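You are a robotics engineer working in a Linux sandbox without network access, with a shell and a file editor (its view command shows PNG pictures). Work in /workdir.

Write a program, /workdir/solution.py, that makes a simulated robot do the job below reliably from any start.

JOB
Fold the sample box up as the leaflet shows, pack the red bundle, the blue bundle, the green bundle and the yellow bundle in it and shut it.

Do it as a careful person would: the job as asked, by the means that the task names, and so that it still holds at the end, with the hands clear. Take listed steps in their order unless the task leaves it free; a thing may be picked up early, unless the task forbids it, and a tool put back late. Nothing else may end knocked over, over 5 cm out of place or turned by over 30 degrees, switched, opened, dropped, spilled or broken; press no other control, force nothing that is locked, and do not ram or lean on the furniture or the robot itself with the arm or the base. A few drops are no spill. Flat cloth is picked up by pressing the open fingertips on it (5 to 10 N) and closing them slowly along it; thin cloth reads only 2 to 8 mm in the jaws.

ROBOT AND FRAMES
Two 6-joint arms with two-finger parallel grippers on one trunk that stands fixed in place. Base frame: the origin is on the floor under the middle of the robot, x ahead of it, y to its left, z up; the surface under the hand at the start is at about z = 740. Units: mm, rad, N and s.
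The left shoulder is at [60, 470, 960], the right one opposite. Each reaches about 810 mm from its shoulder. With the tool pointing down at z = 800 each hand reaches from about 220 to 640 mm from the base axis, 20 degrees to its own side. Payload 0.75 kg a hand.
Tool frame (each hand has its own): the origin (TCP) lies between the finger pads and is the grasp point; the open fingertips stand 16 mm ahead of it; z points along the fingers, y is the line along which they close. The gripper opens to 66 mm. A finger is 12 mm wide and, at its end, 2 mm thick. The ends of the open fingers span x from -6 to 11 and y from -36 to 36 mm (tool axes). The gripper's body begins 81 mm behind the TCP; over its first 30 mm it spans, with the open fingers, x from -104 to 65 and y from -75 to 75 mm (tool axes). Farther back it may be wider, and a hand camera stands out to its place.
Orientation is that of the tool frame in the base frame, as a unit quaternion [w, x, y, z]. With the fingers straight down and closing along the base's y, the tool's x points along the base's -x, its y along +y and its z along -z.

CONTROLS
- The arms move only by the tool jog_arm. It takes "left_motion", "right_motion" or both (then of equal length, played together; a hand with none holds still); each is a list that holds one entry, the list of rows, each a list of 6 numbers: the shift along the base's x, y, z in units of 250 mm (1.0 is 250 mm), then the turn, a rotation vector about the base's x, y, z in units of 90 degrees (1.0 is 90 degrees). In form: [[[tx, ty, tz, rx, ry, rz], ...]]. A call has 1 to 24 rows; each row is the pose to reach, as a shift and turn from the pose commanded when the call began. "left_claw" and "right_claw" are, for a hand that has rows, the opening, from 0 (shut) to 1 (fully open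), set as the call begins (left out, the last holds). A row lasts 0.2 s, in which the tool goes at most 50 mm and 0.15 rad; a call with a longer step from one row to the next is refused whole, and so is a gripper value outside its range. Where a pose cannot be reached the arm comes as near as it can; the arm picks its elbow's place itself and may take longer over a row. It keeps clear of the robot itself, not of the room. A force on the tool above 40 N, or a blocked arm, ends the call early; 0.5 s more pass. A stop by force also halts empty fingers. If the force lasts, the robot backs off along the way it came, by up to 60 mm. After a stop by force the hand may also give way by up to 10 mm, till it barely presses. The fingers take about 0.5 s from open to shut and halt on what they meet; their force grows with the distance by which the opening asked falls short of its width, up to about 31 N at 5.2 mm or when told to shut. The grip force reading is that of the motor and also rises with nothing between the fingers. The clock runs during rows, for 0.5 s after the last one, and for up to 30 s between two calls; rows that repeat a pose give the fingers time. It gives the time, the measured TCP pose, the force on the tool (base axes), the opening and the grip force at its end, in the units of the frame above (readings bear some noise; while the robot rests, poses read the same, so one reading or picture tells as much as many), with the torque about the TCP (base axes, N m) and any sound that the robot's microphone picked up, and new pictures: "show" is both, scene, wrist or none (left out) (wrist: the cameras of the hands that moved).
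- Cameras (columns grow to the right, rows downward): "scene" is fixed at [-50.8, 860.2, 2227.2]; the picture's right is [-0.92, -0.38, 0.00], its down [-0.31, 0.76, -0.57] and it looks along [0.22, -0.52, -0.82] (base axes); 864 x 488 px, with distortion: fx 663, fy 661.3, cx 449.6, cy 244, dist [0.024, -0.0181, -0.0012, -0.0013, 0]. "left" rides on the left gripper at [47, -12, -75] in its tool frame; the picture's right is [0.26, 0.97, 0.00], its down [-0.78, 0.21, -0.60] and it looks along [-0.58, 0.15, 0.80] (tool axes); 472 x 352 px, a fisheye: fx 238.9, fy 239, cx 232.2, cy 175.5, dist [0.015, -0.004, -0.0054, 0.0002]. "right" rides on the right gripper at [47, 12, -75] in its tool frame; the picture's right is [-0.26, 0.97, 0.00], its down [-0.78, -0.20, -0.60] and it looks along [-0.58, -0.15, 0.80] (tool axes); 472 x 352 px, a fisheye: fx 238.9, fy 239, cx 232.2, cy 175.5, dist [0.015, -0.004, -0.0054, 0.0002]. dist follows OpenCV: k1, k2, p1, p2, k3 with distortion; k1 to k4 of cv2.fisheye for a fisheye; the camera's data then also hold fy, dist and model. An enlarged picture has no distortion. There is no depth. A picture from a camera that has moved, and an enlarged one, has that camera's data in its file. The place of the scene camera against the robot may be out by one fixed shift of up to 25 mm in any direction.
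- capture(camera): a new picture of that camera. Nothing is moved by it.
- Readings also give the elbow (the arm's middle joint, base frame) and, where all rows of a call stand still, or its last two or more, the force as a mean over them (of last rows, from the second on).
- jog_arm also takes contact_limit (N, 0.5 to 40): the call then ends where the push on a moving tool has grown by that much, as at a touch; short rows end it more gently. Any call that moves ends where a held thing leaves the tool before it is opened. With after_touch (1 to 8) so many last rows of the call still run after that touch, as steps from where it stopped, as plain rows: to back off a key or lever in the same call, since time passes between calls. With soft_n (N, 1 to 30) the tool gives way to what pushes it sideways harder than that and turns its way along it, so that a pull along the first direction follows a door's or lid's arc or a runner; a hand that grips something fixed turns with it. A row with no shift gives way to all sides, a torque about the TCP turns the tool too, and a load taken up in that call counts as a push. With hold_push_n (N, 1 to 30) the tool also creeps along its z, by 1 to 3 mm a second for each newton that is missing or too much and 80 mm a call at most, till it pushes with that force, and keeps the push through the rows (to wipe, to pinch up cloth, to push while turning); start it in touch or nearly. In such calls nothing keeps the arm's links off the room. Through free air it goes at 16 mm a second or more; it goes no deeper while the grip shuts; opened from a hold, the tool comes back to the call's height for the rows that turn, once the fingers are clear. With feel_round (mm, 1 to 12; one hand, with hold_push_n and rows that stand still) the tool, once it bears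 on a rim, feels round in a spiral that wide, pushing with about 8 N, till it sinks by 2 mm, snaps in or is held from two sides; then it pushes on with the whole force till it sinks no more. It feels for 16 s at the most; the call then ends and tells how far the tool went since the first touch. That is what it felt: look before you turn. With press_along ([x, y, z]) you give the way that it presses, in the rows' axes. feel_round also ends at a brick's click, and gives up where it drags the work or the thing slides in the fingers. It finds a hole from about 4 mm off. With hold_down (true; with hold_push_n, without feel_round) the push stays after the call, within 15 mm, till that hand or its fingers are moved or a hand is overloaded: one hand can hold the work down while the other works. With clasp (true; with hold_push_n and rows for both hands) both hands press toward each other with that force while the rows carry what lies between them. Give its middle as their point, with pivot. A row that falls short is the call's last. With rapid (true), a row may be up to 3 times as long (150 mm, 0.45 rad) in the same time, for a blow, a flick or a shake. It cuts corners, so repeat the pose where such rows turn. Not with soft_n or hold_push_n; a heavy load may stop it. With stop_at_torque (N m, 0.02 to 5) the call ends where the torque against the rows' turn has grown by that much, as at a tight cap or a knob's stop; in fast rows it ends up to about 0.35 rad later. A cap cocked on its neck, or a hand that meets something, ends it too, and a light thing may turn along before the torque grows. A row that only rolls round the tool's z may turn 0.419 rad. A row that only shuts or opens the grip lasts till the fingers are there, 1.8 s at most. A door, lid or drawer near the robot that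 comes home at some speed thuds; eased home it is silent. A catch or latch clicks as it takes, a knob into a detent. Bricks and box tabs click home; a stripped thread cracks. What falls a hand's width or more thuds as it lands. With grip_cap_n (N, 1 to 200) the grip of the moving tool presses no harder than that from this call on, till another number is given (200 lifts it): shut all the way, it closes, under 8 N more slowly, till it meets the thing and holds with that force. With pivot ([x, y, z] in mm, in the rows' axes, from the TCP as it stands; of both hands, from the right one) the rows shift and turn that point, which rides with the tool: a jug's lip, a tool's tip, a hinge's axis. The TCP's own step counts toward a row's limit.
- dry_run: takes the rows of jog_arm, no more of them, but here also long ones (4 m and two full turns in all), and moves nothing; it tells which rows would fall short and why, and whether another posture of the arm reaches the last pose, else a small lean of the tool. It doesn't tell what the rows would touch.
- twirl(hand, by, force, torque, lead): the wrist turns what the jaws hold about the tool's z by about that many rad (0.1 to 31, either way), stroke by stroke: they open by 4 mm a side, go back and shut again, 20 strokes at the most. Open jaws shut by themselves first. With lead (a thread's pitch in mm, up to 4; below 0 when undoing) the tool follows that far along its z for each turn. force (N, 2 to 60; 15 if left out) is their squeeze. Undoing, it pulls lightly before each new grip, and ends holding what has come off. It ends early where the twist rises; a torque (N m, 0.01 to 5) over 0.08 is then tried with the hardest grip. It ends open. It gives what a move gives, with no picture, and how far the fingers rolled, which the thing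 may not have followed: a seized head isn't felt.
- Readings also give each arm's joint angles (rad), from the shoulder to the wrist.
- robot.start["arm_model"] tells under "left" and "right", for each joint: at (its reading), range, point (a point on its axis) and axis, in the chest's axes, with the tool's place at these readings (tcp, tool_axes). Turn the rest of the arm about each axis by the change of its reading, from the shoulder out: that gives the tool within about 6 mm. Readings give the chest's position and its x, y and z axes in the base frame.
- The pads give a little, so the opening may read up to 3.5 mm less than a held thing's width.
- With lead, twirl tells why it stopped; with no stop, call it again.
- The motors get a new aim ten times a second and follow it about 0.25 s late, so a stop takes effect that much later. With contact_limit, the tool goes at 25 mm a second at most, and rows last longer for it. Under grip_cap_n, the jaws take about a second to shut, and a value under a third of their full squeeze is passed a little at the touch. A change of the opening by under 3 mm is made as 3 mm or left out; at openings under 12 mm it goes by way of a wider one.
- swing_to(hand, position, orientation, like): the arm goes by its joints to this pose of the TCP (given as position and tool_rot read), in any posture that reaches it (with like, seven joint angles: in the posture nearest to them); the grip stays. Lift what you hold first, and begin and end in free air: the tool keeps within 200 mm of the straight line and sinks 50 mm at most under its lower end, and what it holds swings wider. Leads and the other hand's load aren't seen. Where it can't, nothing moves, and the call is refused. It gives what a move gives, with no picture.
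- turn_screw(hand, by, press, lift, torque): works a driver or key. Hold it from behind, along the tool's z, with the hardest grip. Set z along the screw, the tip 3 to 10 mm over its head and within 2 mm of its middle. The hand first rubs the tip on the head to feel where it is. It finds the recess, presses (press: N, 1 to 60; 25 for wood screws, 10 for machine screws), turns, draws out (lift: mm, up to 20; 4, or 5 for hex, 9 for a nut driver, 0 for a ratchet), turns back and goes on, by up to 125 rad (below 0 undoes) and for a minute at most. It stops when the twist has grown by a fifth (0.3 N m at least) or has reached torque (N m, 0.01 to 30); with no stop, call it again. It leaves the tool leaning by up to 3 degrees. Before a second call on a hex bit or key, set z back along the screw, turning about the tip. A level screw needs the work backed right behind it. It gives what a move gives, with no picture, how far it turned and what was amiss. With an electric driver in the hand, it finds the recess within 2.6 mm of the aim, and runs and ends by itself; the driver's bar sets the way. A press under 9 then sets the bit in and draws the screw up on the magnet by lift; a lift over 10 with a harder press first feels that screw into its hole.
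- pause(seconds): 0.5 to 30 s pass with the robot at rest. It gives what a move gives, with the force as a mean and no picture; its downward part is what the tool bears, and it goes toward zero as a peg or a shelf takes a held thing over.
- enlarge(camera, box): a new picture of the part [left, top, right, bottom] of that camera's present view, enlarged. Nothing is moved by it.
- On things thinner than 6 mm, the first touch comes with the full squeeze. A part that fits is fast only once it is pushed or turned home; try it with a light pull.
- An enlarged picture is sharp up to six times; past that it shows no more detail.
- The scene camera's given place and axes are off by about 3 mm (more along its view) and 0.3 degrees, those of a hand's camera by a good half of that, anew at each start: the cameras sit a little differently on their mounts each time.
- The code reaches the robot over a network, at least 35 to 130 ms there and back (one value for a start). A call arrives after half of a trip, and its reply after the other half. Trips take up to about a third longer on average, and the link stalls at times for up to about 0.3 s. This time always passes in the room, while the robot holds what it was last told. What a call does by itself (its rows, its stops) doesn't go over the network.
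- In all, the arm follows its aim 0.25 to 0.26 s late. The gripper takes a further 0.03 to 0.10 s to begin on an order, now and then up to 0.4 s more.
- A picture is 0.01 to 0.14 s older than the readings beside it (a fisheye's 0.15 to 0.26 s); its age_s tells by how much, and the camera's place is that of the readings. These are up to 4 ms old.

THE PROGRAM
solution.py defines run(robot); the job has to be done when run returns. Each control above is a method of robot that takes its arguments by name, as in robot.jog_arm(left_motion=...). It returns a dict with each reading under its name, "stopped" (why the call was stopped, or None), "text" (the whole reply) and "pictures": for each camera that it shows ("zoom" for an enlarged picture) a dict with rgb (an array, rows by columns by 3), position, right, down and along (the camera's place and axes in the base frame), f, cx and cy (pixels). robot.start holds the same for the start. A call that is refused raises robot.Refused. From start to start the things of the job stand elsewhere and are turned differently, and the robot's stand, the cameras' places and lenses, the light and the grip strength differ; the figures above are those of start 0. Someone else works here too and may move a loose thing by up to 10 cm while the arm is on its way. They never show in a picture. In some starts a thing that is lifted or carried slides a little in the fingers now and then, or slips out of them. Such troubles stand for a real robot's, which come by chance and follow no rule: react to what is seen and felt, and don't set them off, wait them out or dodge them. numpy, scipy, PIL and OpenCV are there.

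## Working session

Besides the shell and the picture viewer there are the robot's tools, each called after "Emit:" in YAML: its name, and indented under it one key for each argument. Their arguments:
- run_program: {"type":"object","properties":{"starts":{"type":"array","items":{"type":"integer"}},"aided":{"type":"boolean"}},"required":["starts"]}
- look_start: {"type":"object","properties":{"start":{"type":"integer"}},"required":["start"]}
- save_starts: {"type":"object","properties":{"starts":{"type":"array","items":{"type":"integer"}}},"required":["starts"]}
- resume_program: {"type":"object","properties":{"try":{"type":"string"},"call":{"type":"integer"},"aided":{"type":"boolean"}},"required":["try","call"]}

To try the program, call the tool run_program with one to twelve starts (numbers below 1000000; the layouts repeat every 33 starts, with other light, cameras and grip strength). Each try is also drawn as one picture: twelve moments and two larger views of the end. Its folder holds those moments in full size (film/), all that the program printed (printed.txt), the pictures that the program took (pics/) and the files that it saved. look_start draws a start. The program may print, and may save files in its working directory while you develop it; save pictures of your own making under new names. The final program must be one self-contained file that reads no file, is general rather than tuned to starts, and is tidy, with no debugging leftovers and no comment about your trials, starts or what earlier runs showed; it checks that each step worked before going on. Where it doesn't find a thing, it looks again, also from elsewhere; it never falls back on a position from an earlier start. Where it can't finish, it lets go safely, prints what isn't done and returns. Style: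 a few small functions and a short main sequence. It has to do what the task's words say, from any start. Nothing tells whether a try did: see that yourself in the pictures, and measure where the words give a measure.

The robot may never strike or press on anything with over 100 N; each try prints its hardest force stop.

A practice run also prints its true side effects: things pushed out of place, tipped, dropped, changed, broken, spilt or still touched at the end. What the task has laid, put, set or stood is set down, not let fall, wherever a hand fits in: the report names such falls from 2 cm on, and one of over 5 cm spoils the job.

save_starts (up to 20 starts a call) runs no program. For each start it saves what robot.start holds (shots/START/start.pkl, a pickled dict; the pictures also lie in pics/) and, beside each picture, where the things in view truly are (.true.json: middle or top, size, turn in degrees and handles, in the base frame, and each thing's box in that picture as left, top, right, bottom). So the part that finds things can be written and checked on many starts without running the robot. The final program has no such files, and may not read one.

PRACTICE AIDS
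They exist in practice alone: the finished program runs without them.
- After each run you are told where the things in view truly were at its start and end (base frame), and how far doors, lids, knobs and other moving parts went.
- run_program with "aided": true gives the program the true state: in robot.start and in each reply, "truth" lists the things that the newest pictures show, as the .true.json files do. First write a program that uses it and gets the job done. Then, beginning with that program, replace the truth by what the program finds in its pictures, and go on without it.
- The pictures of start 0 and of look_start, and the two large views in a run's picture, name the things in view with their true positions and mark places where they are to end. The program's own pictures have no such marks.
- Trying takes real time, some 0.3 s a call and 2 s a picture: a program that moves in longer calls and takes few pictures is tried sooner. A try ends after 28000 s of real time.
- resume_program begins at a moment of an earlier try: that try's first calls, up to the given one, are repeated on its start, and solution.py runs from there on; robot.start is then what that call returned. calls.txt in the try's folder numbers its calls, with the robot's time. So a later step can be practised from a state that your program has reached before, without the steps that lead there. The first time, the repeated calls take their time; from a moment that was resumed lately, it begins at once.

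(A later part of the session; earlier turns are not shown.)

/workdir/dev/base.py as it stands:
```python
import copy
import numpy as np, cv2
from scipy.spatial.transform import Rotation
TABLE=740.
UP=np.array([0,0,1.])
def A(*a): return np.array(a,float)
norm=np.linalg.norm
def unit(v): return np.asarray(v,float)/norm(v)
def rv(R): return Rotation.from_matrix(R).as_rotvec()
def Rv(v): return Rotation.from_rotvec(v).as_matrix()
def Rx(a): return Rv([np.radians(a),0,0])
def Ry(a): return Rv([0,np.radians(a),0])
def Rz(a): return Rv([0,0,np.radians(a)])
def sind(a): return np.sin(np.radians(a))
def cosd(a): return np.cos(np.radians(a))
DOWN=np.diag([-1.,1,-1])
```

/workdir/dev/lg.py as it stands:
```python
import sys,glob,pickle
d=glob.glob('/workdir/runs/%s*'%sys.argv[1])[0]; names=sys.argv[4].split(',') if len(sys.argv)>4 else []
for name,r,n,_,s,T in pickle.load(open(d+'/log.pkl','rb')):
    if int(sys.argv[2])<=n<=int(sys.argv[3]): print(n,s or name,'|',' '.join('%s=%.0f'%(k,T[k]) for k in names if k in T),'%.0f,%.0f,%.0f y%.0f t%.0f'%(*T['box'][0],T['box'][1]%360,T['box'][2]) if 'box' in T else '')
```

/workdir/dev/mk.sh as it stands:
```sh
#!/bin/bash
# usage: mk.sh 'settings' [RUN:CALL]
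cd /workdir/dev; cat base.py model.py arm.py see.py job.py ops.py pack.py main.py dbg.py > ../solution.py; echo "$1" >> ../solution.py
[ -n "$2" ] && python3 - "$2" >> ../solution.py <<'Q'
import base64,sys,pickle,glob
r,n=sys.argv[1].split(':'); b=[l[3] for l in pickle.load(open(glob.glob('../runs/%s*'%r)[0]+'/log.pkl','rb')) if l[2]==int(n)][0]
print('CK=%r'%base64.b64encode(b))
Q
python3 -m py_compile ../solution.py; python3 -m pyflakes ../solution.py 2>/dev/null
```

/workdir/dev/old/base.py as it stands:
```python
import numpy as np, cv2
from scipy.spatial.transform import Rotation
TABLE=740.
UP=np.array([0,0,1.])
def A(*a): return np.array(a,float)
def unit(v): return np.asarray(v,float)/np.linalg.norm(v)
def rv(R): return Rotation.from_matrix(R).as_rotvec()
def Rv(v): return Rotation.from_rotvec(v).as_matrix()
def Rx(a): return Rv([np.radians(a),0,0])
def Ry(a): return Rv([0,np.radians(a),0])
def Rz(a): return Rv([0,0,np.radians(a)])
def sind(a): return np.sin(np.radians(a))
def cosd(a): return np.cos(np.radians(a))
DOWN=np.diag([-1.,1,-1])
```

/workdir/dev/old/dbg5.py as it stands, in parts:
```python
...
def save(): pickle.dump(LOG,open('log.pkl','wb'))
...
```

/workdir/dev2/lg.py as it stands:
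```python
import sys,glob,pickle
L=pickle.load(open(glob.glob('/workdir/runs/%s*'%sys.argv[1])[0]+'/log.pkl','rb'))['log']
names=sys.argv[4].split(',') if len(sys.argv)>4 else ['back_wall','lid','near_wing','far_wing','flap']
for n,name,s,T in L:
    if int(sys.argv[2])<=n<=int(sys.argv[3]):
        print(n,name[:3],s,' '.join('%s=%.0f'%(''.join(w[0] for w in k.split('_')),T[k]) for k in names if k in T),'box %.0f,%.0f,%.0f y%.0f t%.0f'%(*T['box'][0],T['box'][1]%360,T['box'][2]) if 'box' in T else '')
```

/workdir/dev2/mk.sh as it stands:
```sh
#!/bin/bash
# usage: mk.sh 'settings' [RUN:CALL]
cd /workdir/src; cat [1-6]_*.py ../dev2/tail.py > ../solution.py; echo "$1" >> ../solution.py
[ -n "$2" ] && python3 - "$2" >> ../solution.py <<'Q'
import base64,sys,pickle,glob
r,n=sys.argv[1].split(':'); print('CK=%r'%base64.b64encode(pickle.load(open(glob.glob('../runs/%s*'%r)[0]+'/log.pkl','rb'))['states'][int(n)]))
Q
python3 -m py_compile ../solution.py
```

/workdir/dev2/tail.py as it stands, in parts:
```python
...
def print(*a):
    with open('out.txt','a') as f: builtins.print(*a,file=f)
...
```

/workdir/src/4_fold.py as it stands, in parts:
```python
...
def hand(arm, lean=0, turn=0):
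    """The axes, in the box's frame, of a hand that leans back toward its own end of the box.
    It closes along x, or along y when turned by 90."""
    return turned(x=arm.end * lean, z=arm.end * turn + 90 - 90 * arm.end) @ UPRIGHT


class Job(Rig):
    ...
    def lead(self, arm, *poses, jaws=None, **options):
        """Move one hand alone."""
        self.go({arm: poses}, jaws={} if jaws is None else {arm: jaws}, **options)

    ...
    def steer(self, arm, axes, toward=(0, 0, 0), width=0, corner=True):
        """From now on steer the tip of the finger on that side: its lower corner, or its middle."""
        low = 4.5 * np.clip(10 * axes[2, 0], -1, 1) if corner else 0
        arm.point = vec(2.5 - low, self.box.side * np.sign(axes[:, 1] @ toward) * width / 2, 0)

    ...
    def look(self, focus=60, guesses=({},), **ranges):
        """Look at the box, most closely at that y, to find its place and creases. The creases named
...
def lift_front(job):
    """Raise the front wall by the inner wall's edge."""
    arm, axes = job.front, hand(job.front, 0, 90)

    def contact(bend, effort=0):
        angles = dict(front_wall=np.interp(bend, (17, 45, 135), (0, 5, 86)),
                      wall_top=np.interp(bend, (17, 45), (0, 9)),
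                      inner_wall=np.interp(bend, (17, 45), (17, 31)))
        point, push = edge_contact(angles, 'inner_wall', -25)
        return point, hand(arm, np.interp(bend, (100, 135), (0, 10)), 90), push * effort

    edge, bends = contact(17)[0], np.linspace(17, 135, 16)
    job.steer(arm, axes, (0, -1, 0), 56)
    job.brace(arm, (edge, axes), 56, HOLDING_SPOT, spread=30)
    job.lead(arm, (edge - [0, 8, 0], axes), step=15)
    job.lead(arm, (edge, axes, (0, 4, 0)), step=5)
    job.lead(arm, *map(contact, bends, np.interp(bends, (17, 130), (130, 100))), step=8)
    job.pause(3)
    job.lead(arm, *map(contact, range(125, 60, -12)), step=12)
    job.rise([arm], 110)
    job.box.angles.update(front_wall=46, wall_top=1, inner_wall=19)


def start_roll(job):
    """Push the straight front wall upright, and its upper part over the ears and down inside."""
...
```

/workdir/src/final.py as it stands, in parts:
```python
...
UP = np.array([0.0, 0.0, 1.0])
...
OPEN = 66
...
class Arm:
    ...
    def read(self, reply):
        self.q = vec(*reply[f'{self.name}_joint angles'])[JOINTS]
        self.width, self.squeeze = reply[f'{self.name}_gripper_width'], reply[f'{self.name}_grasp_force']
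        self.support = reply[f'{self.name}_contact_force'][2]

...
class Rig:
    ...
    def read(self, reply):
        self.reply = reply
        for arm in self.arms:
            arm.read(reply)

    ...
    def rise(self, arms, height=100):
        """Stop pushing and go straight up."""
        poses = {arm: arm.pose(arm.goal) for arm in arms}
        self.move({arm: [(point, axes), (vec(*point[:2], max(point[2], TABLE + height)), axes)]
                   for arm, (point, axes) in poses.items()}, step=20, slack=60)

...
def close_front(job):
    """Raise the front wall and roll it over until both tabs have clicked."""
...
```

```bash
cd /workdir; cat runs/088_start1066/out.txt; python3 dev2/lg.py 088 243 270 front_wall,wall_top,inner_wall,flap
```

```text
   look 243 402,48,179.4 d(-4.8,4.4,-0.6)
   look 246 401,49,179.5 d(-5.6,5.3,-0.5) inner_wall=23/24
   look 259 402,50,179.4 d(-5.7,4.4,-0.6) front_wall=44/43 inner_wall=31/30
243 swi  fw=0 wt=-0 iw=24 box 407,44,742 y180 t0
244 jog l 53,-83,152 e -2,1,2 F 1,-2,-4 w66  r -46,204,147 e 1,-1,-3 F -10,-8,-2 w66   fw=0 wt=-0 iw=24 box 407,44,742 y180 t0
245 jog l -48,-175,149 e 1,0,-1 F 12,-6,-2 w66  r 49,116,151 e 0,0,1 F 6,9,-0 w66   fw=0 wt=-0 iw=24 box 407,44,742 y180 t0
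246 jog l 51,-175,152 e 0,-0,2 F -10,6,-2 w66  r -52,115,151 e -0,1,1 F 12,11,-2 w66   fw=0 wt=-0 iw=24 box 407,44,742 y180 t0
247 jog l -24,-191,99 e 1,0,-1 F 11,-7,0 w56  r 45,23,97 e 0,1,-3 F -1,-3,3 w30   fw=0 wt=-0 iw=24 box 407,44,742 y180 t0
248 jog r 46,23,15 e 1,1,0 F 4,5,6 w30   fw=0 wt=-0 iw=24 box 407,44,742 y180 t0
249 jog r 46,22,1 e 1,0,-2 F 1,3,23 w30   fw=0 wt=-0 iw=24 box 407,45,741 y180 t0
250 jog l -24,-200,3 e 1,-0,-1 F -1,0,5 w56   fw=0 wt=-0 iw=24 box 407,45,741 y180 t0
251 jog l -22,-187,4 e 3,4,0 F 9,-11,5 w57   fw=0 wt=-0 iw=24 box 407,45,741 y180 t0
252 jog l -24,-95,85 e 1,-20,-0 F 9,-11,3 w56   fw=66 wt=8 iw=46 box 407,45,741 y180 t0
253 jog l -24,-74,84 e 1,2,-2 F 11,-11,3 w56   fw=80 wt=8 iw=46 box 407,45,741 y180 t0
254 pau  fw=81 wt=8 iw=46 box 407,45,741 y180 t0
255 jog l -24,-164,51 e 1,-0,-2 F -11,10,-3 w56   fw=43 wt=1 iw=30 box 407,45,741 y180 t0
256 jog l -25,-165,108 e -0,-1,-2 F 1,1,-6 w56   fw=43 wt=1 iw=30 box 407,45,741 y180 t0
257 jog l -27,-137,119 e 0,-1,-3 F 1,1,-7 w56  r 45,15,119 e 0,-1,-3 F -1,-0,-6 w30   fw=43 wt=1 iw=30 box 408,46,742 y180 t0
258 jog l -48,-174,156 e 1,1,-1 F 1,1,-6 w66  r 49,115,157 e -0,-1,-0 F 0,0,-5 w66   fw=43 wt=1 iw=30 box 408,46,742 y180 t0
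259 jog l 51,-174,156 e 0,1,-1 F -10,6,-1 w66  r -51,116,156 e -0,2,-1 F 11,12,-1 w66   fw=43 wt=1 iw=30 box 408,46,742 y180 t0
```

```bash
cd /workdir; sed -n '55,165p' runs/084_start1066/calls.txt | awk '{printf "%s:%.0f%s ", $1,$2,($4=="jog_arm"?"":substr($4,1,3))}'; echo; python3 - <<'E'
from PIL import Image, ImageDraw
d='runs/084_start1066/pics/'
nums=[91,119,138,156,174,183]
sheet=Image.new('RGB',(472*4,352*3))
k=0
for n in nums:
    for s in ('left','right'):
        try: im=Image.open(f'{d}{n:03d}_{s}.png').convert('RGB')
        except Exception as e: print(e); k+=1; continue
        ImageDraw.Draw(im).text((5,5),f'{n} {s}',fill='yellow')
        sheet.paste(im,(472*(k%4),352*(k//4))); k+=1
sheet.save('/tmp/f1066.png')
E
```

```text
55:140 56:141 57:143 58:144 59:146 60:147 61:149 62:151 63:155pau 64:157 65:159 66:160 67:162 68:164 69:166 70:169 71:170 72:172 73:173 74:174 75:176 76:178 77:180 78:182 79:185 80:187 81:188 82:189 83:190 84:191 85:193 86:195 87:198pau 88:200 89:202 90:203 91:204 92:207 93:209 94:214 95:217 96:219 97:220 98:221 99:222 100:224 101:225 102:227 103:230pau 104:232 105:234 106:235 107:236 108:241 109:243 110:249 111:251 112:253 113:254 114:255 115:256 116:258 117:259 118:260 119:264pau 120:266 121:267 122:268 123:270 124:274 125:276 126:282 127:284 128:286 129:287 130:288 131:289 132:291 133:292 134:294 135:298pau 136:299 137:300 138:302 139:303 140:308 141:310 142:313 143:314 144:316 145:317 146:318 147:320 148:322 149:324 150:327 151:328 152:330 153:332 154:334 155:334 156:336 157:337 158:338 159:339 160:340 161:341 162:342 163:343 164:344 165:344 
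```

View /tmp/f1066.png

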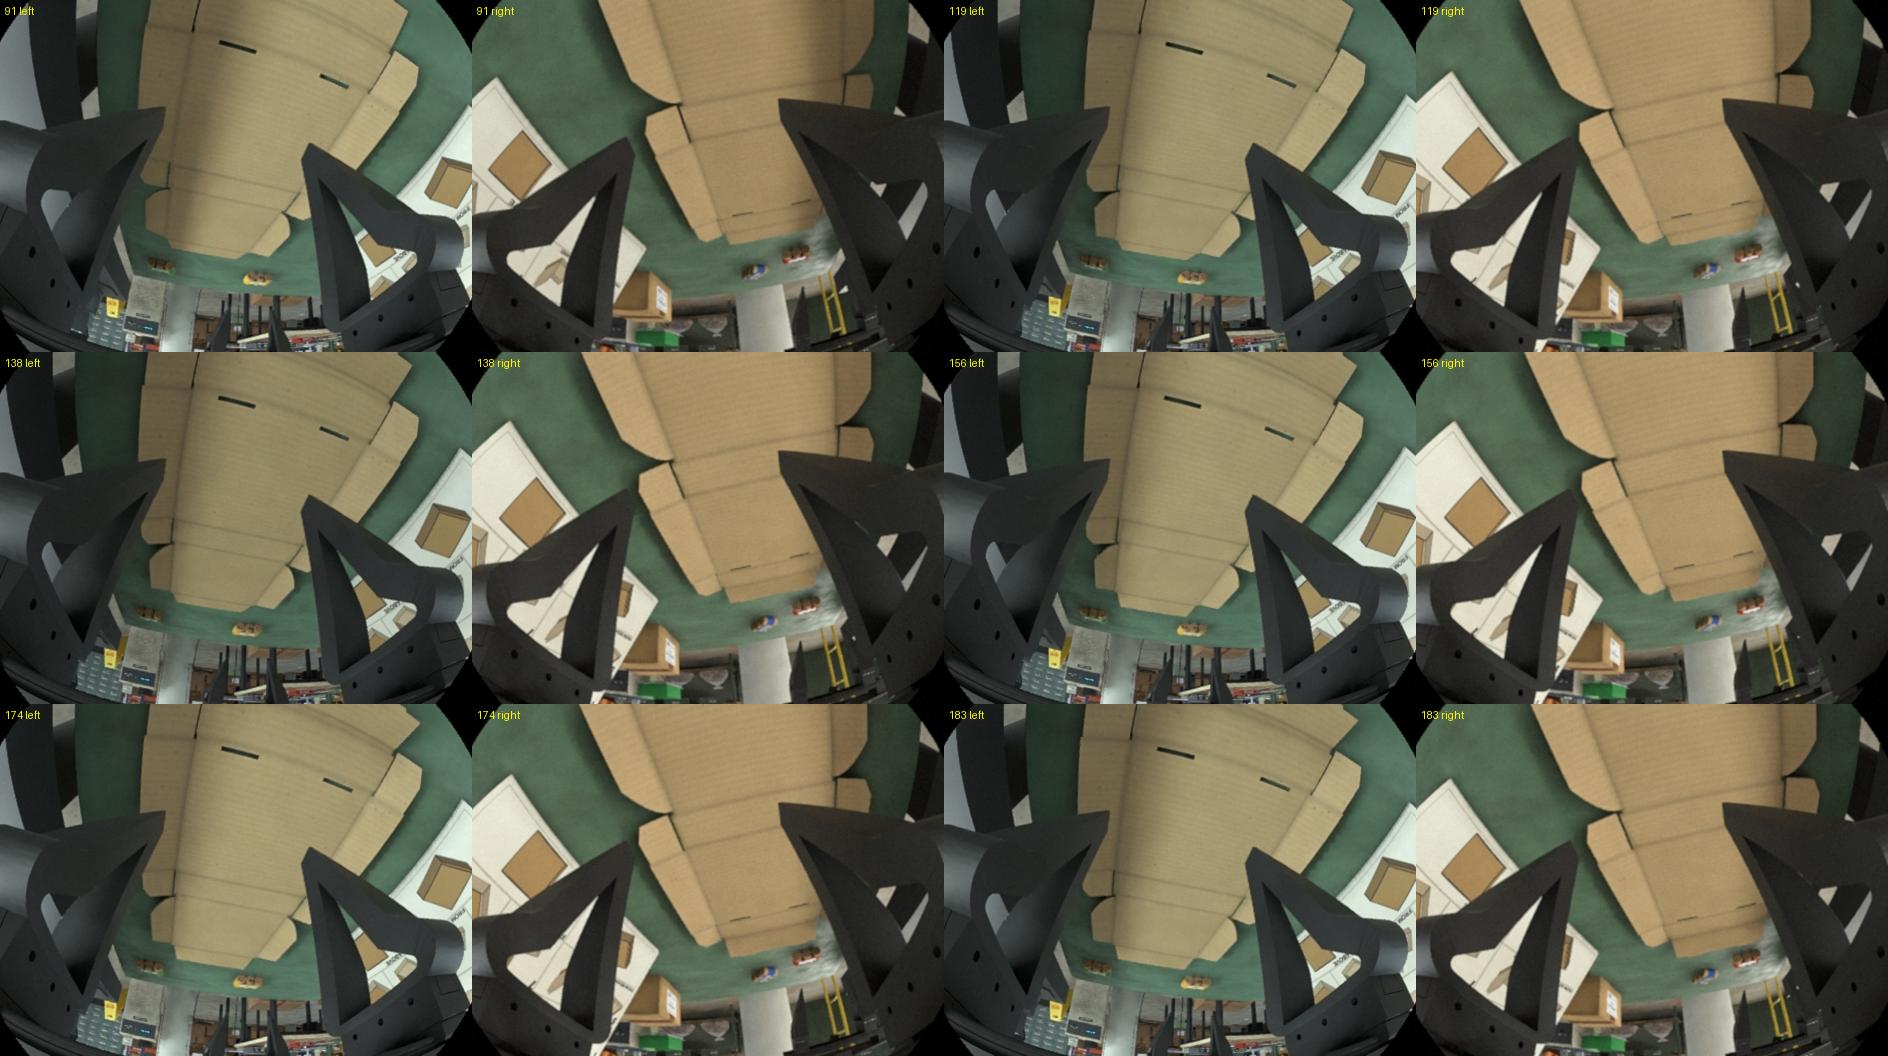

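```bash
cd /workdir/dev2; cat > /tmp/exp4.py <<'E'
def EXP(job):
    for _ in range(2):
        job.box.angles.update(inner_wall=0, flap=0)
        job.look(inner_wall=(0,40), flap=(0,40))
        pickle.dump([(v.__dict__ if hasattr(v,'__dict__') else v) for v in []], open('v.pkl','wb'))
E
./mk.sh "$(cat /tmp/exp4.py)" 085:103; sed -n 110,249p ../src/1_blank.py; sed -n 1,190p ../src/3_sight.py
```

```text
             [(-71.5, -87.4), (-71.5, -82.8), (-35, -82.8), (-35, -87.4)]]
DEPTH = dict(near_side=49.3, far_side=49.3, near_wing=41, far_wing=41, inner_wall=46.8, flap=40.7)
HALF_CARD = 1.5


def outward(name):
    """The way from a panel's crease to its edge in the flat blank."""
    return vec(*PANELS[name].outward, 0)


def children(name):
    return [child for child in CREASES if PANELS[child].parent == name]


def carried(name):
    """A panel and all that hang from it."""
    return [name] + [other for child in children(name) for other in carried(child)]


def panel_frames(angles):
    """For each panel, the rotation and shift that take it from the flat blank to its folded place."""
    frames = {'base': (np.eye(3), HALF_CARD * UP)}
    for name in CREASES:
        axes, origin = frames[PANELS[name].parent]
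        pivot = vec(*PANELS[name].pivot, 0)
        bend = rotation(np.cross(outward(name), UP) * np.radians(angles.get(name, 0)))
        frames[name] = axes @ bend, origin + axes @ (pivot - bend @ pivot)
    return frames


def panel_axes(angles, name, along):
    """A point of a panel's crease, the way from it to the panel's edge, and its inner normal."""
    x, y = PANELS[name].pivot
    axes, origin = panel_frames(angles)[name]
    crease = vec(along, y, 0) if outward(name)[1] else vec(x, along, 0)
    return axes @ crease + origin, axes @ outward(name), axes[:, 2]


def edge_samples(step=5):
    """Points along the panels' edges, as rows of: panel, x, y, outward normal, and the panel's
    parent where the edge is their crease, else -1."""
    def covers(name, point):
        return name is not None and inside(PANELS[name].corners, point[None])[0]

    samples = []
    for index, (name, panel) in enumerate(PANELS.items()):
        for corners in [panel.corners] + (TAB_SLOTS if name == 'base' else []):
            for a, b in zip(vec(*corners), np.roll(corners, -1, 0)):
                count = int(norm(b - a) / step + 0.06)
                out = unit(b - a)[::-1] * [1, -1]
                for point in a + np.outer(np.arange(count) + 0.5, b - a) / max(count, 1):
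                    beyond = point + 0.8 * out
                    parent = NAMES.index(panel.parent) if covers(panel.parent, beyond) else -1
                    if not any(covers(child, beyond) for child in children(name)):
                        samples.append((index, *point, *out, parent))
    return vec(*samples)


EDGES = edge_samples()
MOVED_BY = np.array([[name in carried(crease) for crease in CREASES] for name in NAMES])


def contours(angles, eye):
    """The box's contours as an eye sees them: panel, point, outward normal, tangent, and whether
    more card lies behind."""
    axes, origins = (vec(*part) for part in zip(*panel_frames(angles).values()))
    panel, parent = EDGES[:, [0, 5]].astype(int).T

    def folded(which, xy):
        return np.einsum('nij,nj->ni', axes[which, :, :2], xy)

    points = folded(panel, EDGES[:, 1:3]) + origins[panel]
    out, normal = folded(panel, EDGES[:, 3:5]), axes[panel, :, 2]
    tangent = np.cross(normal, out)
    across = np.cross(tangent, eye - points)
    across *= np.sign(dots(across, out)) / norm(across, axis=1, keepdims=True)
    points += HALF_CARD * np.where(parent[:, None] < 0, normal * np.sign(dots(across, normal)), across)
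    hidden = (parent >= 0) & (dots(across, folded(parent, EDGES[:, 3:5]))[:, 0] > -0.1)
    backed = np.zeros(len(points), bool)
    for index, name in enumerate(NAMES):
        start = (eye - origins[index]) @ axes[index]
        for margin in (0.7, 2.5):
            ray = (points + across * margin - origins[index]) @ axes[index] - start
            reach = (HALF_CARD * np.sign(start[2]) - start[2]) / (ray[:, 2] + 1e-9)
            hit = inside(PANELS[name].corners, start[:2] + ray[:, :2] * reach[:, None])
            hit &= (reach > 0) & (panel != index)
            hidden |= hit & (reach < 1.004)
            backed |= hit
    return [part[~hidden] for part in (panel, points, across, tangent, backed)]


class Box:
    """Where the box stands (x, y, heading) and how far each crease is folded.

    side is -1 where the lid points to the robot's left; the box's frame is then mirrored."""

    def __init__(self, place, side=1):
        self.side = side
        self.angles = dict.fromkeys(CREASES, 0.0)
        self.put(place)

    def put(self, place):
        self.place = vec(*place)
        self.origin = vec(*place[:2], TABLE)
        self.axes = rotation(UP * place[2]) * [self.side, 1, 1]

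    def copy(self, **angles):
        twin = Box(self.place, self.side)
        twin.angles = {**self.angles, **angles}
        return twin

    def world(self, points):
        return self.origin + points @ self.axes.T

    def local(self, points):
        return (points - self.origin) @ self.axes

    def at(self, point, axes, push=NO_PUSH):
        """A fingertip's pose and push, taken from the box's frame to the base frame."""
        return self.world(vec(*point)), self.axes @ axes * [1, self.side, 1], self.axes @ vec(*push)

    def gap_to(self, place):
        """The shift and the shortest turn that lead to another place."""
        x, y, turn = place - self.place
        return vec(x, y, (turn + np.pi) % (2 * np.pi) - np.pi)

    def polygons(self):
        """The corners of each panel, in the base frame."""
        return [self.world(vec(*PANELS[name].corners) @ axes[:, :2].T + origin)
                for name, (axes, origin) in panel_frames(self.angles).items()]

    def rim(self):
        """Points along the card's edges, in the base frame."""
        return np.vstack([self.world(EDGES[EDGES[:, 0] == index, 1:3] @ axes[:, :2].T + origin)
                          for index, (axes, origin) in enumerate(panel_frames(self.angles).values())])

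    def height(self):
        return self.rim()[:, 2].max() - TABLE


# ---- Sight ---------------------------------------------------------------------------------------

CELL, FINE_CELL = 5.0, 2.0
GRID, FINE_GRID = (
    np.stack(np.meshgrid(np.arange(0, 900, cell), np.arange(-800, 800, cell), indexing='ij'), -1)
    for cell in (CELL, FINE_CELL))
BANDS = {  # in the order of packing
    'red': lambda hue, warmth: (hue > 0.45) & (hue - warmth > 0.35),
    'blue': lambda hue, warmth: warmth < -0.13,
    'green': lambda hue, warmth: (hue < -0.27) & (warmth - hue > 0.72),
    'yellow': lambda hue, warmth: (warmth > 0.62) & (hue > -0.15),
}
Bundle = namedtuple('Bundle', 'xy axis distance')
Profiles = namedtuple('Profiles', 'panel points pixels out rate backed')


def sample(image, pixels):
    pixels = pixels.astype(np.float32)
    return cv2.remap(image, pixels[..., 0], pixels[..., 1], cv2.INTER_LINEAR)


def fill(image, pixels):
    cv2.fillPoly(image, [(pixels * 8).astype(np.int32)], 1, shift=3)


def widened(cells, by):
    """The cells of GRID within that distance of the given ones."""
    return cv2.distanceTransform((~cells).astype(np.uint8), cv2.DIST_L2, 5) * CELL <= by


class View:
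    """A hand camera's picture, with the camera's place and axes.

    hue is log(red / green) and warmth log(green / blue), both balanced on the green mat."""

    def __init__(self, picture, arm):
        self.picture, self.arm, self.q = picture, arm, arm.q
        self.eye, self.axes = arm.camera(picture, arm.q)
        self.log = np.log(cv2.GaussianBlur(picture['rgb'].astype(np.float32), (0, 0), 0.7) + 8)
        hue, warmth = self.log[..., 0] - self.log[..., 1], self.log[..., 1] - self.log[..., 2]
        green = (warmth - hue > 0.33) & (self.log[..., 1] > 3.8)
        if green.mean() > 0.04:
            arm.colour_cast = np.median(hue[green]) + 0.19, np.median(warmth[green]) - 0.24
        self.hue, self.warmth = hue - np.float32(arm.colour_cast[0]), warmth - np.float32(arm.colour_cast[1])
        self.card = ((self.hue > 0.05) & (self.warmth > 0.17)).astype(np.float32)
        self.mat = ((self.hue < -0.08) & (self.warmth > 0.1)).astype(np.float32)

    def project(self, points):
        """The pixels of base-frame points, through the fisheye lens."""
        lens, rays = self.picture, (points - self.eye) @ self.axes
        radius = np.hypot(rays[..., 0], rays[..., 1])
        angle = np.arctan2(radius, rays[..., 2])
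        bent = angle * np.polyval([*lens['dist'][::-1], 1], np.minimum(angle ** 2, 1.7))
        scale = bent / np.maximum(radius, 1e-9)
        return rays[..., :2] * scale[..., None] * [lens['f'], lens['fy']] + [lens['cx'], lens['cy']]

    def from_above(self, image, grid=GRID, height=0.0):
        """The image laid on a grid over the table, for things at that height."""
        return sample(image, self.project(np.dstack([grid, np.full(grid.shape[:2], TABLE + height)])))

    def profiles(self, box):
        """The box's contours in this picture. out leads away from each in the picture, and rate
        tells how far a contour shifts that way as its point moves."""
        panel, points, across, tangent, backed = contours(box.angles, box.local(self.eye))
        points = box.world(points)
        pixels = self.project(points)
        gradient = np.stack([self.project(points + step) - pixels for step in np.eye(3)], -1)
        along, away = (np.einsum('nij,nj->ni', gradient, way @ box.axes.T) for way in (tangent, across))
        out = along[:, ::-1] * [1, -1] / norm(along, axis=1, keepdims=True)
        out *= np.sign(dots(out, away))
        rate = np.einsum('ni,nij->nj', out, gradient)
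        framed = ((pixels > 3) & (pixels < vec(*self.hue.shape[::-1]) - 4)).all(1)
        seen = framed & (norm(along, axis=1) > 0.2)
        return Profiles(*(part[seen] for part in (panel, points, pixels, out, rate, backed)))

    def rim_offsets(self, profiles, reach):
        """How many pixels out from each contour the card gives way to mat; nan where it does not."""
        steps = np.arange(-reach - 2, reach + 2.1, 0.5)
        hue = sample(self.hue, profiles.pixels[:, None] + profiles.out[:, None] * steps[:, None])
        slope, steps = hue[:, 3:-5] - hue[:, 5:-3], steps[4:-4]
        score = np.where((hue[:, :-8] > 0.05) & (hue[:, 8:] < -0.07), slope, 0)
        score = score * np.exp(-(steps / reach) ** 2)
        rows, best = np.arange(len(score)), score.argmax(1).clip(1, len(steps) - 2)
        before, peak, after = (slope[rows, best + shift] for shift in (-1, 0, 1))
        fraction = np.clip(0.5 * (before - after) / (before - 2 * peak + after - 1e-9), -1, 1)
        return np.where(score[rows, best] > 0.015, steps[best] + 0.5 * fraction, np.nan)


def shadow(box, eye=1e6 * UP):
    """The cells of GRID that the box hides from an eye."""
    image = np.zeros(GRID.shape[:2], np.uint8)
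    for corners in box.polygons():
        cast = eye + (corners - eye) * (eye[2] - TABLE) / np.maximum(eye[2] - corners[:, 2:], 20)
        fill(image, (cast[:, :2] - GRID[0, 0])[:, ::-1] / CELL)
    return image


def likeness(box, views):
    """How much more card than mat the pictures show where the box would be."""
    total = 0
    for view in views:
        covered = np.zeros(view.card.shape, np.uint8)
        for corners in box.polygons():
            border = np.hstack(np.linspace(corners, np.roll(corners, -1, 0), 8)).reshape(-1, 3)
            fill(covered, view.project(border))
        total += ((view.card - view.mat) * covered).sum()
    return total


def search(views, box, turns, span):
    """Move the box, by up to span and by one of the turns, to where it best matches the card seen."""
    start, margin, candidates = box.place, int(span / CELL), []
    maps = [np.pad(view.from_above(view.card - view.mat), margin) for view in views]
    for turn in np.radians(turns):
        box.put(start + [0, 0, turn])
        score = 0
        for view, seen in zip(views, maps):
            shape = shadow(box, view.eye)
            template = 2 * shape.astype(np.float32) - cv2.dilate(shape, np.ones((13, 13)))
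            score = score + cv2.matchTemplate(seen, template, cv2.TM_CCORR)
        shift = (vec(*np.unravel_index(score.argmax(), score.shape)) - margin) * CELL
        candidates.append((score.max(), start + [*shift, turn]))
    box.put(max(candidates, key=lambda candidate: candidate[0])[1])


def rim_equations(views, box, reach):
    """How many pixels the card's rim lies off the box's contours, and how that changes with the
    unknowns: 3 for the box's place, one for each of the 14 creases and 6 for each camera."""
    frames = [panel_axes(box.angles, name, 0) for name in CREASES]
    pivots = box.world(vec(*[crease for crease, _, _ in frames]))
    hinges = box.side * vec(*[np.cross(way, normal) for _, way, normal in frames]) @ box.axes.T
    rates, misses = [], []
    for index, view in enumerate(views):
        seen = view.profiles(box)
        if not len(seen.points):
            continue
        rows = np.zeros((len(seen.points), 17 + 6 * len(views)))
        rows[:, :3] = np.c_[seen.rate[:, :2], np.cross(seen.points - box.origin, seen.rate)[:, 2]]
        swing = np.cross(hinges, seen.points[:, None] - pivots)
        rows[:, 3:17] = (swing * seen.rate[:, None]).sum(2) * MOVED_BY[seen.panel]
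        rows[:, 17 + 6 * index:][:, :6] = -np.c_[seen.rate, np.cross(seen.points - view.eye, seen.rate)]
        offsets = view.rim_offsets(seen, reach)
        use = ~seen.backed & np.isfinite(offsets)
        rates += list(rows[use])
        misses += list(offsets[use])
    return vec(*rates), vec(*misses)


def fit(views, box, box_play, crease_play, camera_play, reaches):
    """Fit the box's place, its creases and the cameras to the card's rim on the mat, each within
    its play. Gives the misses in pixels and the information matrix."""
    play = np.r_[box_play, box_play, box_play / 150,
                 np.radians([crease_play.get(name, 0.01) for name in CREASES]),
                 np.tile(np.repeat([camera_play, camera_play / 250], 3), len(views))]
    prior, moved = np.diag(play ** -2.0), np.zeros(len(play))
    for reach in reaches:
        rates, misses = rim_equations(views, box, reach)
        if len(misses) < 10:
            return np.zeros(0), prior
        step, noise = np.zeros(len(play)), max(reach / 4, 0.6)
        for tolerance in noise * vec(3, 1, 1, 1, 1):
            weighted = rates.T / (noise * (1 + ((misses - rates @ step) / tolerance) ** 2)) ** 2
            information = weighted @ rates + prior
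            step = np.linalg.solve(information, weighted @ misses - prior @ moved)
        moved += step
        box.put(box.place + step[:3])
        for name, turn in zip(CREASES, np.degrees(step[3:17])):
            box.angles[name] += turn
        for view, change in zip(views, step[17:].reshape(-1, 6)):
            view.eye, view.axes = view.eye + change[:3], rotation(change[3:]) @ view.axes
    return np.abs(misses - rates @ step), information


def evidence(views, box, crease):
    """How well the pictures bear out the edges of the panels that hang from a crease."""
    total = 0
    for view in views:
        seen = view.profiles(box)
        use = MOVED_BY[seen.panel, CREASES.index(crease)]
        if use.any():
            across = seen.pixels[use, None] + seen.out[use, None] * vec(-4, -1.5, 1.5, 4)[:, None]
            card, mat, shade = (sample(image, across) for image in (view.card, view.mat, view.log[..., 1]))
            on_mat = card[:, 0] * (mat[:, 3] - card[:, 3]) + 0.5 * card[:, 1] * mat[:, 2]
            contrast = np.minimum(np.abs(shade[:, 1] - shade[:, 2]) / 0.08, 1)
            on_card = card[:, 0] * card[:, 3] * (contrast - 0.3)
            total += (np.where(seen.backed[use], on_card, on_mat) - mat[:, 0]).sum()
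    return total


def scan(views, box, crease, low, high):
```

Emit:
resume_program:
  try: "088_start1066"
  call: 109
  aided: true

```text
start 1066: the program ran to its end; ended at 262 s after 11 calls; force stops 0; side effects: none; picture: runs/089_start1066/film.png
truly, at the start (base frame, mm): sample box middle [443.0, 116.0, 741.0], turned -179.0 degrees; bundle middle [328.0, 359.0, 752.0], turned 4.0 degrees; sample box inside top [443.0, 114.0, 743.0], turned -179.0 degrees; bundle middle [439.0, 422.0, 752.0], turned 55.0 degrees; bundle middle [312.0, -268.0, 752.0], turned -19.0 degrees; bundle middle [539.0, -316.0, 752.0], turned 130.0 degrees; sample box right lid wing middle [338.0, -117.0, 741.0], turned to 0.0 degrees (shut 90.0, open 0.0); sample box right back ear middle [325.0, -3.0, 741.0], turned to 0.0 degrees (shut 90.0, open 0.0); sample box lid middle [449.0, -111.0, 741.0], turned to 0.0 degrees (shut 90.0, open 0.0); sample box back wall middle [446.0, 0.0, 741.0], turned to -0.0 degrees (shut 90.0, open 0.0); sample box lid flap middle [452.0, -218.0, 741.0], turned to 0.0 degrees (shut 90.0, open 0.0); sample box right front ear middle [320.0, 231.0, 741.0], turned to -0.0 degrees (shut 90.0, open 0.0); sample box front wall middle [441.0, 232.0, 741.0], turned to -0.0 degrees (shut 90.0, open 0.0); sample box wall top middle [440.0, 260.0, 741.0], turned to -0.0 degrees (shut 90.0, open 0.0); sample box inner wall middle [439.0, 288.0, 741.0], turned to 0.0 degrees (shut 90.0, open 0.0); sample box right side middle [322.0, 113.0, 741.0], turned to 0.0 degrees (shut 90.0, open 0.0)
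truly, at the end (base frame, mm): sample box middle [416.0, 49.0, 742.0], turned -179.0 degrees; bundle middle [328.0, 359.0, 752.0], turned 4.0 degrees; sample box inside top [416.0, 47.0, 743.0], turned -179.0 degrees; bundle middle [439.0, 422.0, 752.0], turned 55.0 degrees; bundle middle [277.0, -410.0, 752.0], turned 2.0 degrees; bundle middle [539.0, -399.0, 752.0], turned -179.0 degrees; sample box right front ear middle [295.0, 165.0, 750.0], turned to 0.0 degrees (shut 90.0, open 0.0); sample box left lid wing middle [528.0, -181.0, 748.0], turned to 18.8 degrees (shut 90.0, open 0.0); sample box front wall middle [414.0, 165.0, 742.0], turned to -0.1 degrees (shut 90.0, open 0.0); sample box lid middle [418.0, -179.0, 741.0], turned to 0.0 degrees (shut 90.0, open 0.0); sample box wall top middle [414.0, 193.0, 742.0], turned to -0.4 degrees (shut 90.0, open 0.0); sample box inner wall middle [414.0, 219.0, 748.0], turned to 15.4 degrees (shut 90.0, open 0.0); sample box right side middle [296.0, 47.0, 750.0], turned to 19.1 degrees (shut 90.0, open 0.0); sample box back wall middle [417.0, -68.0, 741.0], turned to 0.0 degrees (shut 90.0, open 0.0); sample box left back ear middle [537.0, -66.0, 748.0], turned to 0.1 degrees (shut 90.0, open 0.0); sample box lid flap middle [419.0, -285.0, 742.0], turned to 1.7 degrees (shut 90.0, open 0.0)
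truly, parts that move: sample box right lid wing turns from 90 (shut) to 0 (open) degrees: 0 at the start, 0 to 42.8 on the way, 15.8 at the end; sample box right back ear turns from 90 (shut) to 0 (open) degrees: 0 at the start, 0 to 0 on the way, 0 at the end; sample box lid turns from 90 (shut) to 0 (open) degrees: 0 at the start, 0 to 0 on the way, 0 at the end; sample box back wall turns from 90 (shut) to 0 (open) degrees: -0 at the start, -0 to -0 on the way, 0 at the end; sample box lid flap turns from 90 (shut) to 0 (open) degrees: 0 at the start, 0 to 7.1 on the way, 1.7 at the end; sample box right front ear turns from 90 (shut) to 0 (open) degrees: -0 at the start, -0 to -0 on the way, 0 at the end; sample box front wall turns from 90 (shut) to 0 (open) degrees: -0 at the start, -0.1 to 0.1 on the way, -0.1 at the end; sample box wall top turns from 90 (shut) to 0 (open) degrees: -0 at the start, -0.4 to 11.1 on the way, -0.4 at the end
```

```bash
cd /workdir; cat runs/089_start1066/out.txt
```

```text
   look 108 411,52,180.2 d(-5.0,3.3,-0.8) inner_wall=3/15
   look 111 411,52,180.2 d(-5.0,3.4,-0.8) inner_wall=6/15 flap=2/2
   look 114 411,52,180.2 d(-5.0,3.4,-0.8) inner_wall=8/15 flap=2/2
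```

```bash
cd /workdir; sed -n 190,240p src/3_sight.py; grep -h 'inner_wall=.*flap=\|flap=.*inner' runs/0[78]*/out.txt | grep -v back_wall | sed -E 's/.*(inner_wall=[^ ]+).*(flap=[^ ]+).*/\1 \2/' | tr '\n' ';' | sed 's/inner_wall/iw/g'; echo; grep -h 'far_side=.*far_wing\|near_side=.*near_wing' runs/0[78]*/out.txt | sed -E 's/.*\) //' | tr '\n' ';' | sed 's/_side//g; s/_wing/W/g'
```

```text
def scan(views, box, crease, low, high):
    """Set a crease to the angle in that range that the pictures bear out best."""
    def score(angle):
        return evidence(views, box.copy(**{crease: angle}), crease)

    rough = max(np.arange(low, high + 1, 3.0), key=score)
    box.angles[crease] = max(rough + np.arange(-2, 3), key=score)


def track(views, box, ranges):
    """Bring a guess at the box up to date with the views. Gives it, and the views as they fit it."""
    start, views, fits = box.place, [copy.copy(view) for view in views], []
    for look_around in (False, True):
        box.put(start)
        if look_around:
            search(views, box, range(-30, 31, 5), 130)
        misses, _ = fit(views, box, 20, {}, 0.01, (20, 14, 10, 7, 5))
        fits.append(((misses < 1.5).sum(), box.place))
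    box.put(max(fits, key=lambda found: found[0])[1])
    for crease in [*ranges, *list(ranges)[:-1]]:
        scan(views, box, crease, *ranges[crease])
    fit(views, box, 10, {name: 5 if name in ranges else 1.5 for name in CREASES}, 1, (5, 4, 3, 3))
    return box, views


def band_shapes(band):
    """The middle, long axis and area of each patch of a colour that has the size of a band."""
    band = cv2.morphologyEx(band.astype(np.uint8), cv2.MORPH_OPEN, np.ones((3, 3)))
    count, groups = cv2.connectedComponents(cv2.dilate(band, np.ones((27, 27))))
    for group in range(1, count):
        middle, size, turn = cv2.minAreaRect(FINE_GRID[(groups == group) & (band > 0)].astype(np.float32))
        if 14 < min(size) < 45 and 50 < max(size) < 105:
            yield vec(*middle), turn + 90 * (size[0] < size[1]), size[0] * size[1]


def bundles_in(view, height=22.0):
    """The bundles in a view, by colour: bands that have cork on both sides."""
    channels = np.dstack([view.hue, view.warmth, view.log.max(-1)])
    hue, warmth, light = view.from_above(channels, FINE_GRID, height).transpose(2, 0, 1)
    cork = ((hue > -0.04) & (warmth > 0.05) & (light > 3.7)).astype(np.float32)
    beside = vec(*[(x, y) for x in (-24, 0, 24) for y in (-19, -16, 16, 19)])
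    found = {}
    for colour, is_band in BANDS.items():
        best = 0.3
        for xy, axis, area in band_shapes(is_band(hue, warmth) & (light > 3.9)):
            cells = (xy + beside @ turned(z=axis)[:2, :2].T - FINE_GRID[0, 0]) / FINE_CELL
            score = sample(cork, cells[None, :, ::-1]).mean() - abs(np.log(area / 1600)) / 3
            if score > best:
                best, found[colour] = score, Bundle(xy, axis, norm(view.eye - [*xy, TABLE + height]))
    return found

iw=17/18 flap=20/19;iw=15/17 flap=1/0;iw=14/17 flap=20/19;iw=18/19 flap=20/19;iw=17/18 flap=21/20;iw=17/18 flap=21/20;iw=16/17 flap=21/20;iw=16/16 flap=20/19;iw=15/18 flap=20/20;iw=18/19 flap=20/20;iw=15/17 flap=11/11;iw=14/17 flap=26/27;iw=18/18 flap=20/20;iw=18/18 flap=21/20;iw=15/16 flap=20/19;iw=15/16 flap=1/0;iw=14/16 flap=19/19;iw=16/17 flap=20/19;iw=16/18 flap=19/19;iw=18/17 flap=21/20;iw=16/17 flap=20/20;iw=6/15 flap=2/2;iw=8/15 flap=2/2;
far=20/18 farW=14/13;near=19/17 nearW=14/16;far=15/14 farW=15/14;near=22/20 nearW=21/21;far=9 farW=9/9;far=23/23 farW=24/24;near=9/8 nearW=15/16;near=24/24 nearW=15/16;far=11/10 farW=16/16;far=27/27 farW=17/16;near=20/19 nearW=18/19;far=13 farW=7/6;far=29/29 farW=23/22;near=22/20 nearW=14/14;far=19/19 farW=14/14;near=22/19 nearW=17/18;far=14/14 farW=18/19;near=24/22 nearW=19/20;far=13/13 farW=16/16;near=18/16 nearW=15/16;far=14/13 farW=12/11;far=14/13 farW=27/26;near=21/19 nearW=14/16;far=16/15 farW=16/15;near=20/18 nearW=24/20;far=10 farW=4/3;far=27/26 farW=21/20;near=18/16 nearW=17/19;far=19/19 farW=19/18;near=18/16 nearW=18/20;far=15/15 farW=16/15;near=22/19 nearW=20/20;far=19/19 farW=14/13;near=20/18 nearW=21/17;far=19/16 farW=21/19;near=21/20 nearW=19/20;far=19/19 farW=12/13;far=19/19 farW=28/28;near=21/20 nearW=19/20;far=17/17 farW=19/19;near=21/19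 nearW=18/19;far=18/17 farW=20/19;near=20/19 nearW=15/16;
```

```bash
cd /workdir/dev2; cat > /tmp/exp5.py <<'E'
def EXP(job):
    job.look(focus=-30, front_wall=(0, 70), inner_wall=(5, 45))
    arm, axes = job.front, hand(job.front, 0, 90)
    try:
        start_roll(job)
        job.steer(arm, axes)
        job.lead(arm, ((-25, -79, 17), axes), step=4)
        job.lead(arm, ((-25, -80, 17), axes), jaws=0, hold=3)
        for y,z,down in ((-82,13,5),(-84,9,10),(-86,6,14),(-87,5,18),(-87,5,22)):
            job.lead(arm, ((-25, y, z), axes, -down * UP), step=2, hold=3)
        job.lead(arm, ((-25, -87, 10), axes), jaws=25 if arm.width < 11 else OPEN, hold=3)
    except Failed as e: print('FAIL',e)
E
./mk.sh "$(cat /tmp/exp5.py)" 085:251
```

```text
(no output)
```

Emit:
resume_program:
  try: "087_start1066"
  call: 279
  aided: true

```text
start 1066: the program ran to its end; ended at 665 s after 28 calls; force stops 1, the hardest at 49 N; side effects: postbox front is still touched; postbox inner is still touched; picture: runs/090_start1066/film.png
truly, at the start (base frame, mm): sample box middle [443.0, 116.0, 741.0], turned -179.0 degrees; bundle middle [328.0, 359.0, 752.0], turned 4.0 degrees; sample box inside top [443.0, 114.0, 743.0], turned -179.0 degrees; bundle middle [439.0, 422.0, 752.0], turned 55.0 degrees; bundle middle [312.0, -268.0, 752.0], turned -19.0 degrees; bundle middle [539.0, -316.0, 752.0], turned 130.0 degrees; sample box right lid wing middle [338.0, -117.0, 741.0], turned to 0.0 degrees (shut 90.0, open 0.0); sample box right back ear middle [325.0, -3.0, 741.0], turned to 0.0 degrees (shut 90.0, open 0.0); sample box lid middle [449.0, -111.0, 741.0], turned to 0.0 degrees (shut 90.0, open 0.0); sample box back wall middle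 [446.0, 0.0, 741.0], turned to -0.0 degrees (shut 90.0, open 0.0); sample box lid flap middle [452.0, -218.0, 741.0], turned to 0.0 degrees (shut 90.0, open 0.0); sample box right front ear middle [320.0, 231.0, 741.0], turned to -0.0 degrees (shut 90.0, open 0.0); sample box front wall middle [441.0, 232.0, 741.0], turned to -0.0 degrees (shut 90.0, open 0.0); sample box wall top middle [440.0, 260.0, 741.0], turned to -0.0 degrees (shut 90.0, open 0.0); sample box inner wall middle [439.0, 288.0, 741.0], turned to 0.0 degrees (shut 90.0, open 0.0); sample box right side middle [322.0, 113.0, 741.0], turned to 0.0 degrees (shut 90.0, open 0.0)
truly, at the end (base frame, mm): sample box middle [407.0, 58.0, 742.0], turned -179.0 degrees; bundle middle [328.0, 359.0, 752.0], turned 4.0 degrees; sample box inside top [407.0, 56.0, 743.0], turned -179.0 degrees; bundle middle [439.0, 422.0, 752.0], turned 55.0 degrees; bundle middle [277.0, -410.0, 752.0], turned 2.0 degrees; bundle middle [539.0, -399.0, 752.0], turned -179.0 degrees; sample box front wall middle [405.0, 150.0, 766.0], turned to 89.9 degrees (shut 90.0, open 0.0); sample box inner wall middle [405.0, 140.0, 771.0], turned to 118.8 degrees (shut 90.0, open 0.0); sample box left front ear middle [472.0, 148.0, 766.0], turned to 89.6 degrees (shut 90.0, open 0.0); sample box wall top middle [405.0, 147.0, 793.0], turned to 49.4 degrees (shut 90.0, open 0.0); sample box right back ear middle [341.0, -32.0, 766.0], turned to 89.5 degrees (shut 90.0, open 0.0); sample box right side middle [311.0, 56.0, 766.0], turned to 90.7 degrees (shut 90.0, open 0.0); sample box right front ear middle [338.0, 145.0, 766.0], turned to 89.6 degrees (shut 90.0, open 0.0); sample box back wall middle [410.0, -58.0, 741.0],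 turned to 0.0 degrees (shut 90.0, open 0.0); sample box left side middle [503.0, 61.0, 766.0], turned to 90.8 degrees (shut 90.0, open 0.0); sample box left back ear middle [478.0, -28.0, 766.0], turned to 91.4 degrees (shut 90.0, open 0.0)
truly, parts that move: sample box right lid wing turns from 90 (shut) to 0 (open) degrees: 0 at the start, 0 to 15.9 on the way, 15.9 at the end; sample box right back ear turns from 90 (shut) to 0 (open) degrees: 0 at the start, 0 to 93.2 on the way, 89.5 at the end; sample box lid turns from 90 (shut) to 0 (open) degrees: 0 at the start, 0 to 0 on the way, 0 at the end; sample box back wall turns from 90 (shut) to 0 (open) degrees: -0 at the start, -0 to 0.1 on the way, 0 at the end; sample box lid flap turns from 90 (shut) to 0 (open) degrees: 0 at the start, 0 to 0 on the way, 0 at the end; sample box right front ear turns from 90 (shut) to 0 (open) degrees: -0 at the start, -0 to 90.1 on the way, 89.6 at the end; sample box front wall turns from 90 (shut) to 0 (open) degrees: -0 at the start, -0 to 90.6 on the way, 89.9 at the end; sample box wall top turns from 90 (shut) to 0 (open) degrees: -0 at the start, -0 to 60.2 on the way, 49.4 at the end
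```

```bash
cd /workdir; cat runs/090_start1066/out.txt; python3 dev2/lg.py 090 264 330 front_wall,wall_top,inner_wall
```

```text
   look 256 403,50,179.4 d(-5.0,3.8,-0.6) inner_wall=23/30
   look 259 402,50,179.4 d(-5.7,4.4,-0.6) front_wall=44/43 inner_wall=29/30
FAIL stopped in row 2 (left hand): the force on the tool passed its limit at 49 N (the readings are from after the stop); the commanded pose is now the measured one
264 jog l -22,-82,71 e 3,4,-2 F 7,-8,3 w62   fw=89 wt=4 iw=36 box 408,46,741 y180 t0
265 jog l -23,-73,55 e 2,1,-5 F 6,-5,9 w62   fw=90 wt=14 iw=84 box 408,46,741 y180 t0
266 jog l -23,-78,41 e 2,-6,-8 F 8,-2,10 w63   fw=90 wt=12 iw=137 box 408,46,741 y180 t0
267 jog l -23,-78,38 e 2,-5,-5 F -2,8,13 w63   fw=90 wt=13 iw=138 box 408,46,741 y180 t0
268 jog l -27,-65,21 e -2,-9,-5 F 9,-6,6 w62   fw=90 wt=9 iw=140 box 408,46,741 y180 t0
269 jog l -26,-67,17 e -1,-8,-7 F 8,-5,7 w51   fw=90 wt=13 iw=139 box 407,47,741 y180 t0
270 jog l -25,-69,17 e 0,-9,-6 F 8,-4,8 w39   fw=91 wt=14 iw=139 box 407,48,741 y180 t0
271 jog l -22,-65,14 e 3,-2,-6 F 7,-5,4 w30   fw=90 wt=8 iw=138 box 407,49,741 y181 t0
272 jog l -22,-80,14 e 3,-1,-3 F -0,0,4 w30   fw=90 wt=8 iw=138 box 407,49,741 y181 t0
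273 jog l -23,-82,14 e 2,-2,-3 F -8,7,-0 w24   fw=91 wt=15 iw=139 box 407,49,741 y181 t0
274 jog l -22,-85,9 e 3,-3,-4 F 2,-1,11 w19   fw=91 wt=31 iw=133 box 407,49,741 y181 t0
275 jog l -23,-90,4 e 2,-6,-5 F 3,-2,17 w8   fw=91 wt=57 iw=122 box 407,49,741 y181 t0
276 jog l -23,-90,3 e 2,-4,-3 F -4,4,25 w8   fw=90 wt=59 iw=120 box 407,49,741 y181 t0
277 jog l -22,-90,3 e 3,-3,-2 F -0,0,29 w8   fw=90 wt=60 iw=120 box 407,49,741 y181 t0
278 jog l -22,-90,3 e 3,-3,-2 F 5,-3,30 w8   fw=90 wt=60 iw=119 box 407,49,741 y181 t0
279 jog l -22,-96,4 e 0,0,0 F -1,2,0 w19   fw=90 wt=54 iw=119 box 407,56,742 y181 t0
```

```bash
cd /workdir; cat dev2/sub.py; python3 - <<'E'
import sys; sys.path.insert(0,'dev2')
p='src/4_fold.py'; s=open(p).read()
old=s[s.index("    job.steer(arm, axes)\n    job.lead(arm, ((-25, -79, 15), axes)"):s.index("    job.rise([arm], 110)\n    job.box.angles.update(front_wall=90, wall_top=72")]
new='''    job.steer(arm, axes)
    job.lead(arm, ((-25, -80, 17), axes), step=4)
    job.lead(arm, ((-25, -80, 17), axes), jaws=0, hold=3)
    for y, height, down in ((-83, 13, 5), (-86, 9, 9), (-88, 6, 10), (-90, 6, 6), (-92, 6, 3)):
        job.lead(arm, ((-25, y, height), axes, -down * UP), step=2, hold=6)
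        if arm.width < 11 and y < -85:
            break
    job.lead(arm, ((-25, -87, 12), axes), hold=3)
    job.lead(arm, ((-25, -87, 12), axes), jaws=25 if arm.width < 15 else OPEN, hold=3)
'''
s=s.replace(old,new)
open(p,'w').write(s)
E
cd dev2; cat > /tmp/exp6.py <<'E'
def EXP(job):
    job.look(focus=-30, front_wall=(0, 70), inner_wall=(5, 45))
    close_front(job)
E
./mk.sh "$(cat /tmp/exp6.py)" 085:251
```

```text
def sub(f,a,b,n=1):
    s=open(f).read(); assert s.count(a)>=1,(f,a); open(f,'w').write(s.replace(a,b) if n==0 else s.replace(a,b,n))
def block(f,a,b,new):
    s=open(f).read(); i=s.index(a); j=s.index(b,i+1) if b else len(s); open(f,'w').write(s[:i]+new+s[j:])
```

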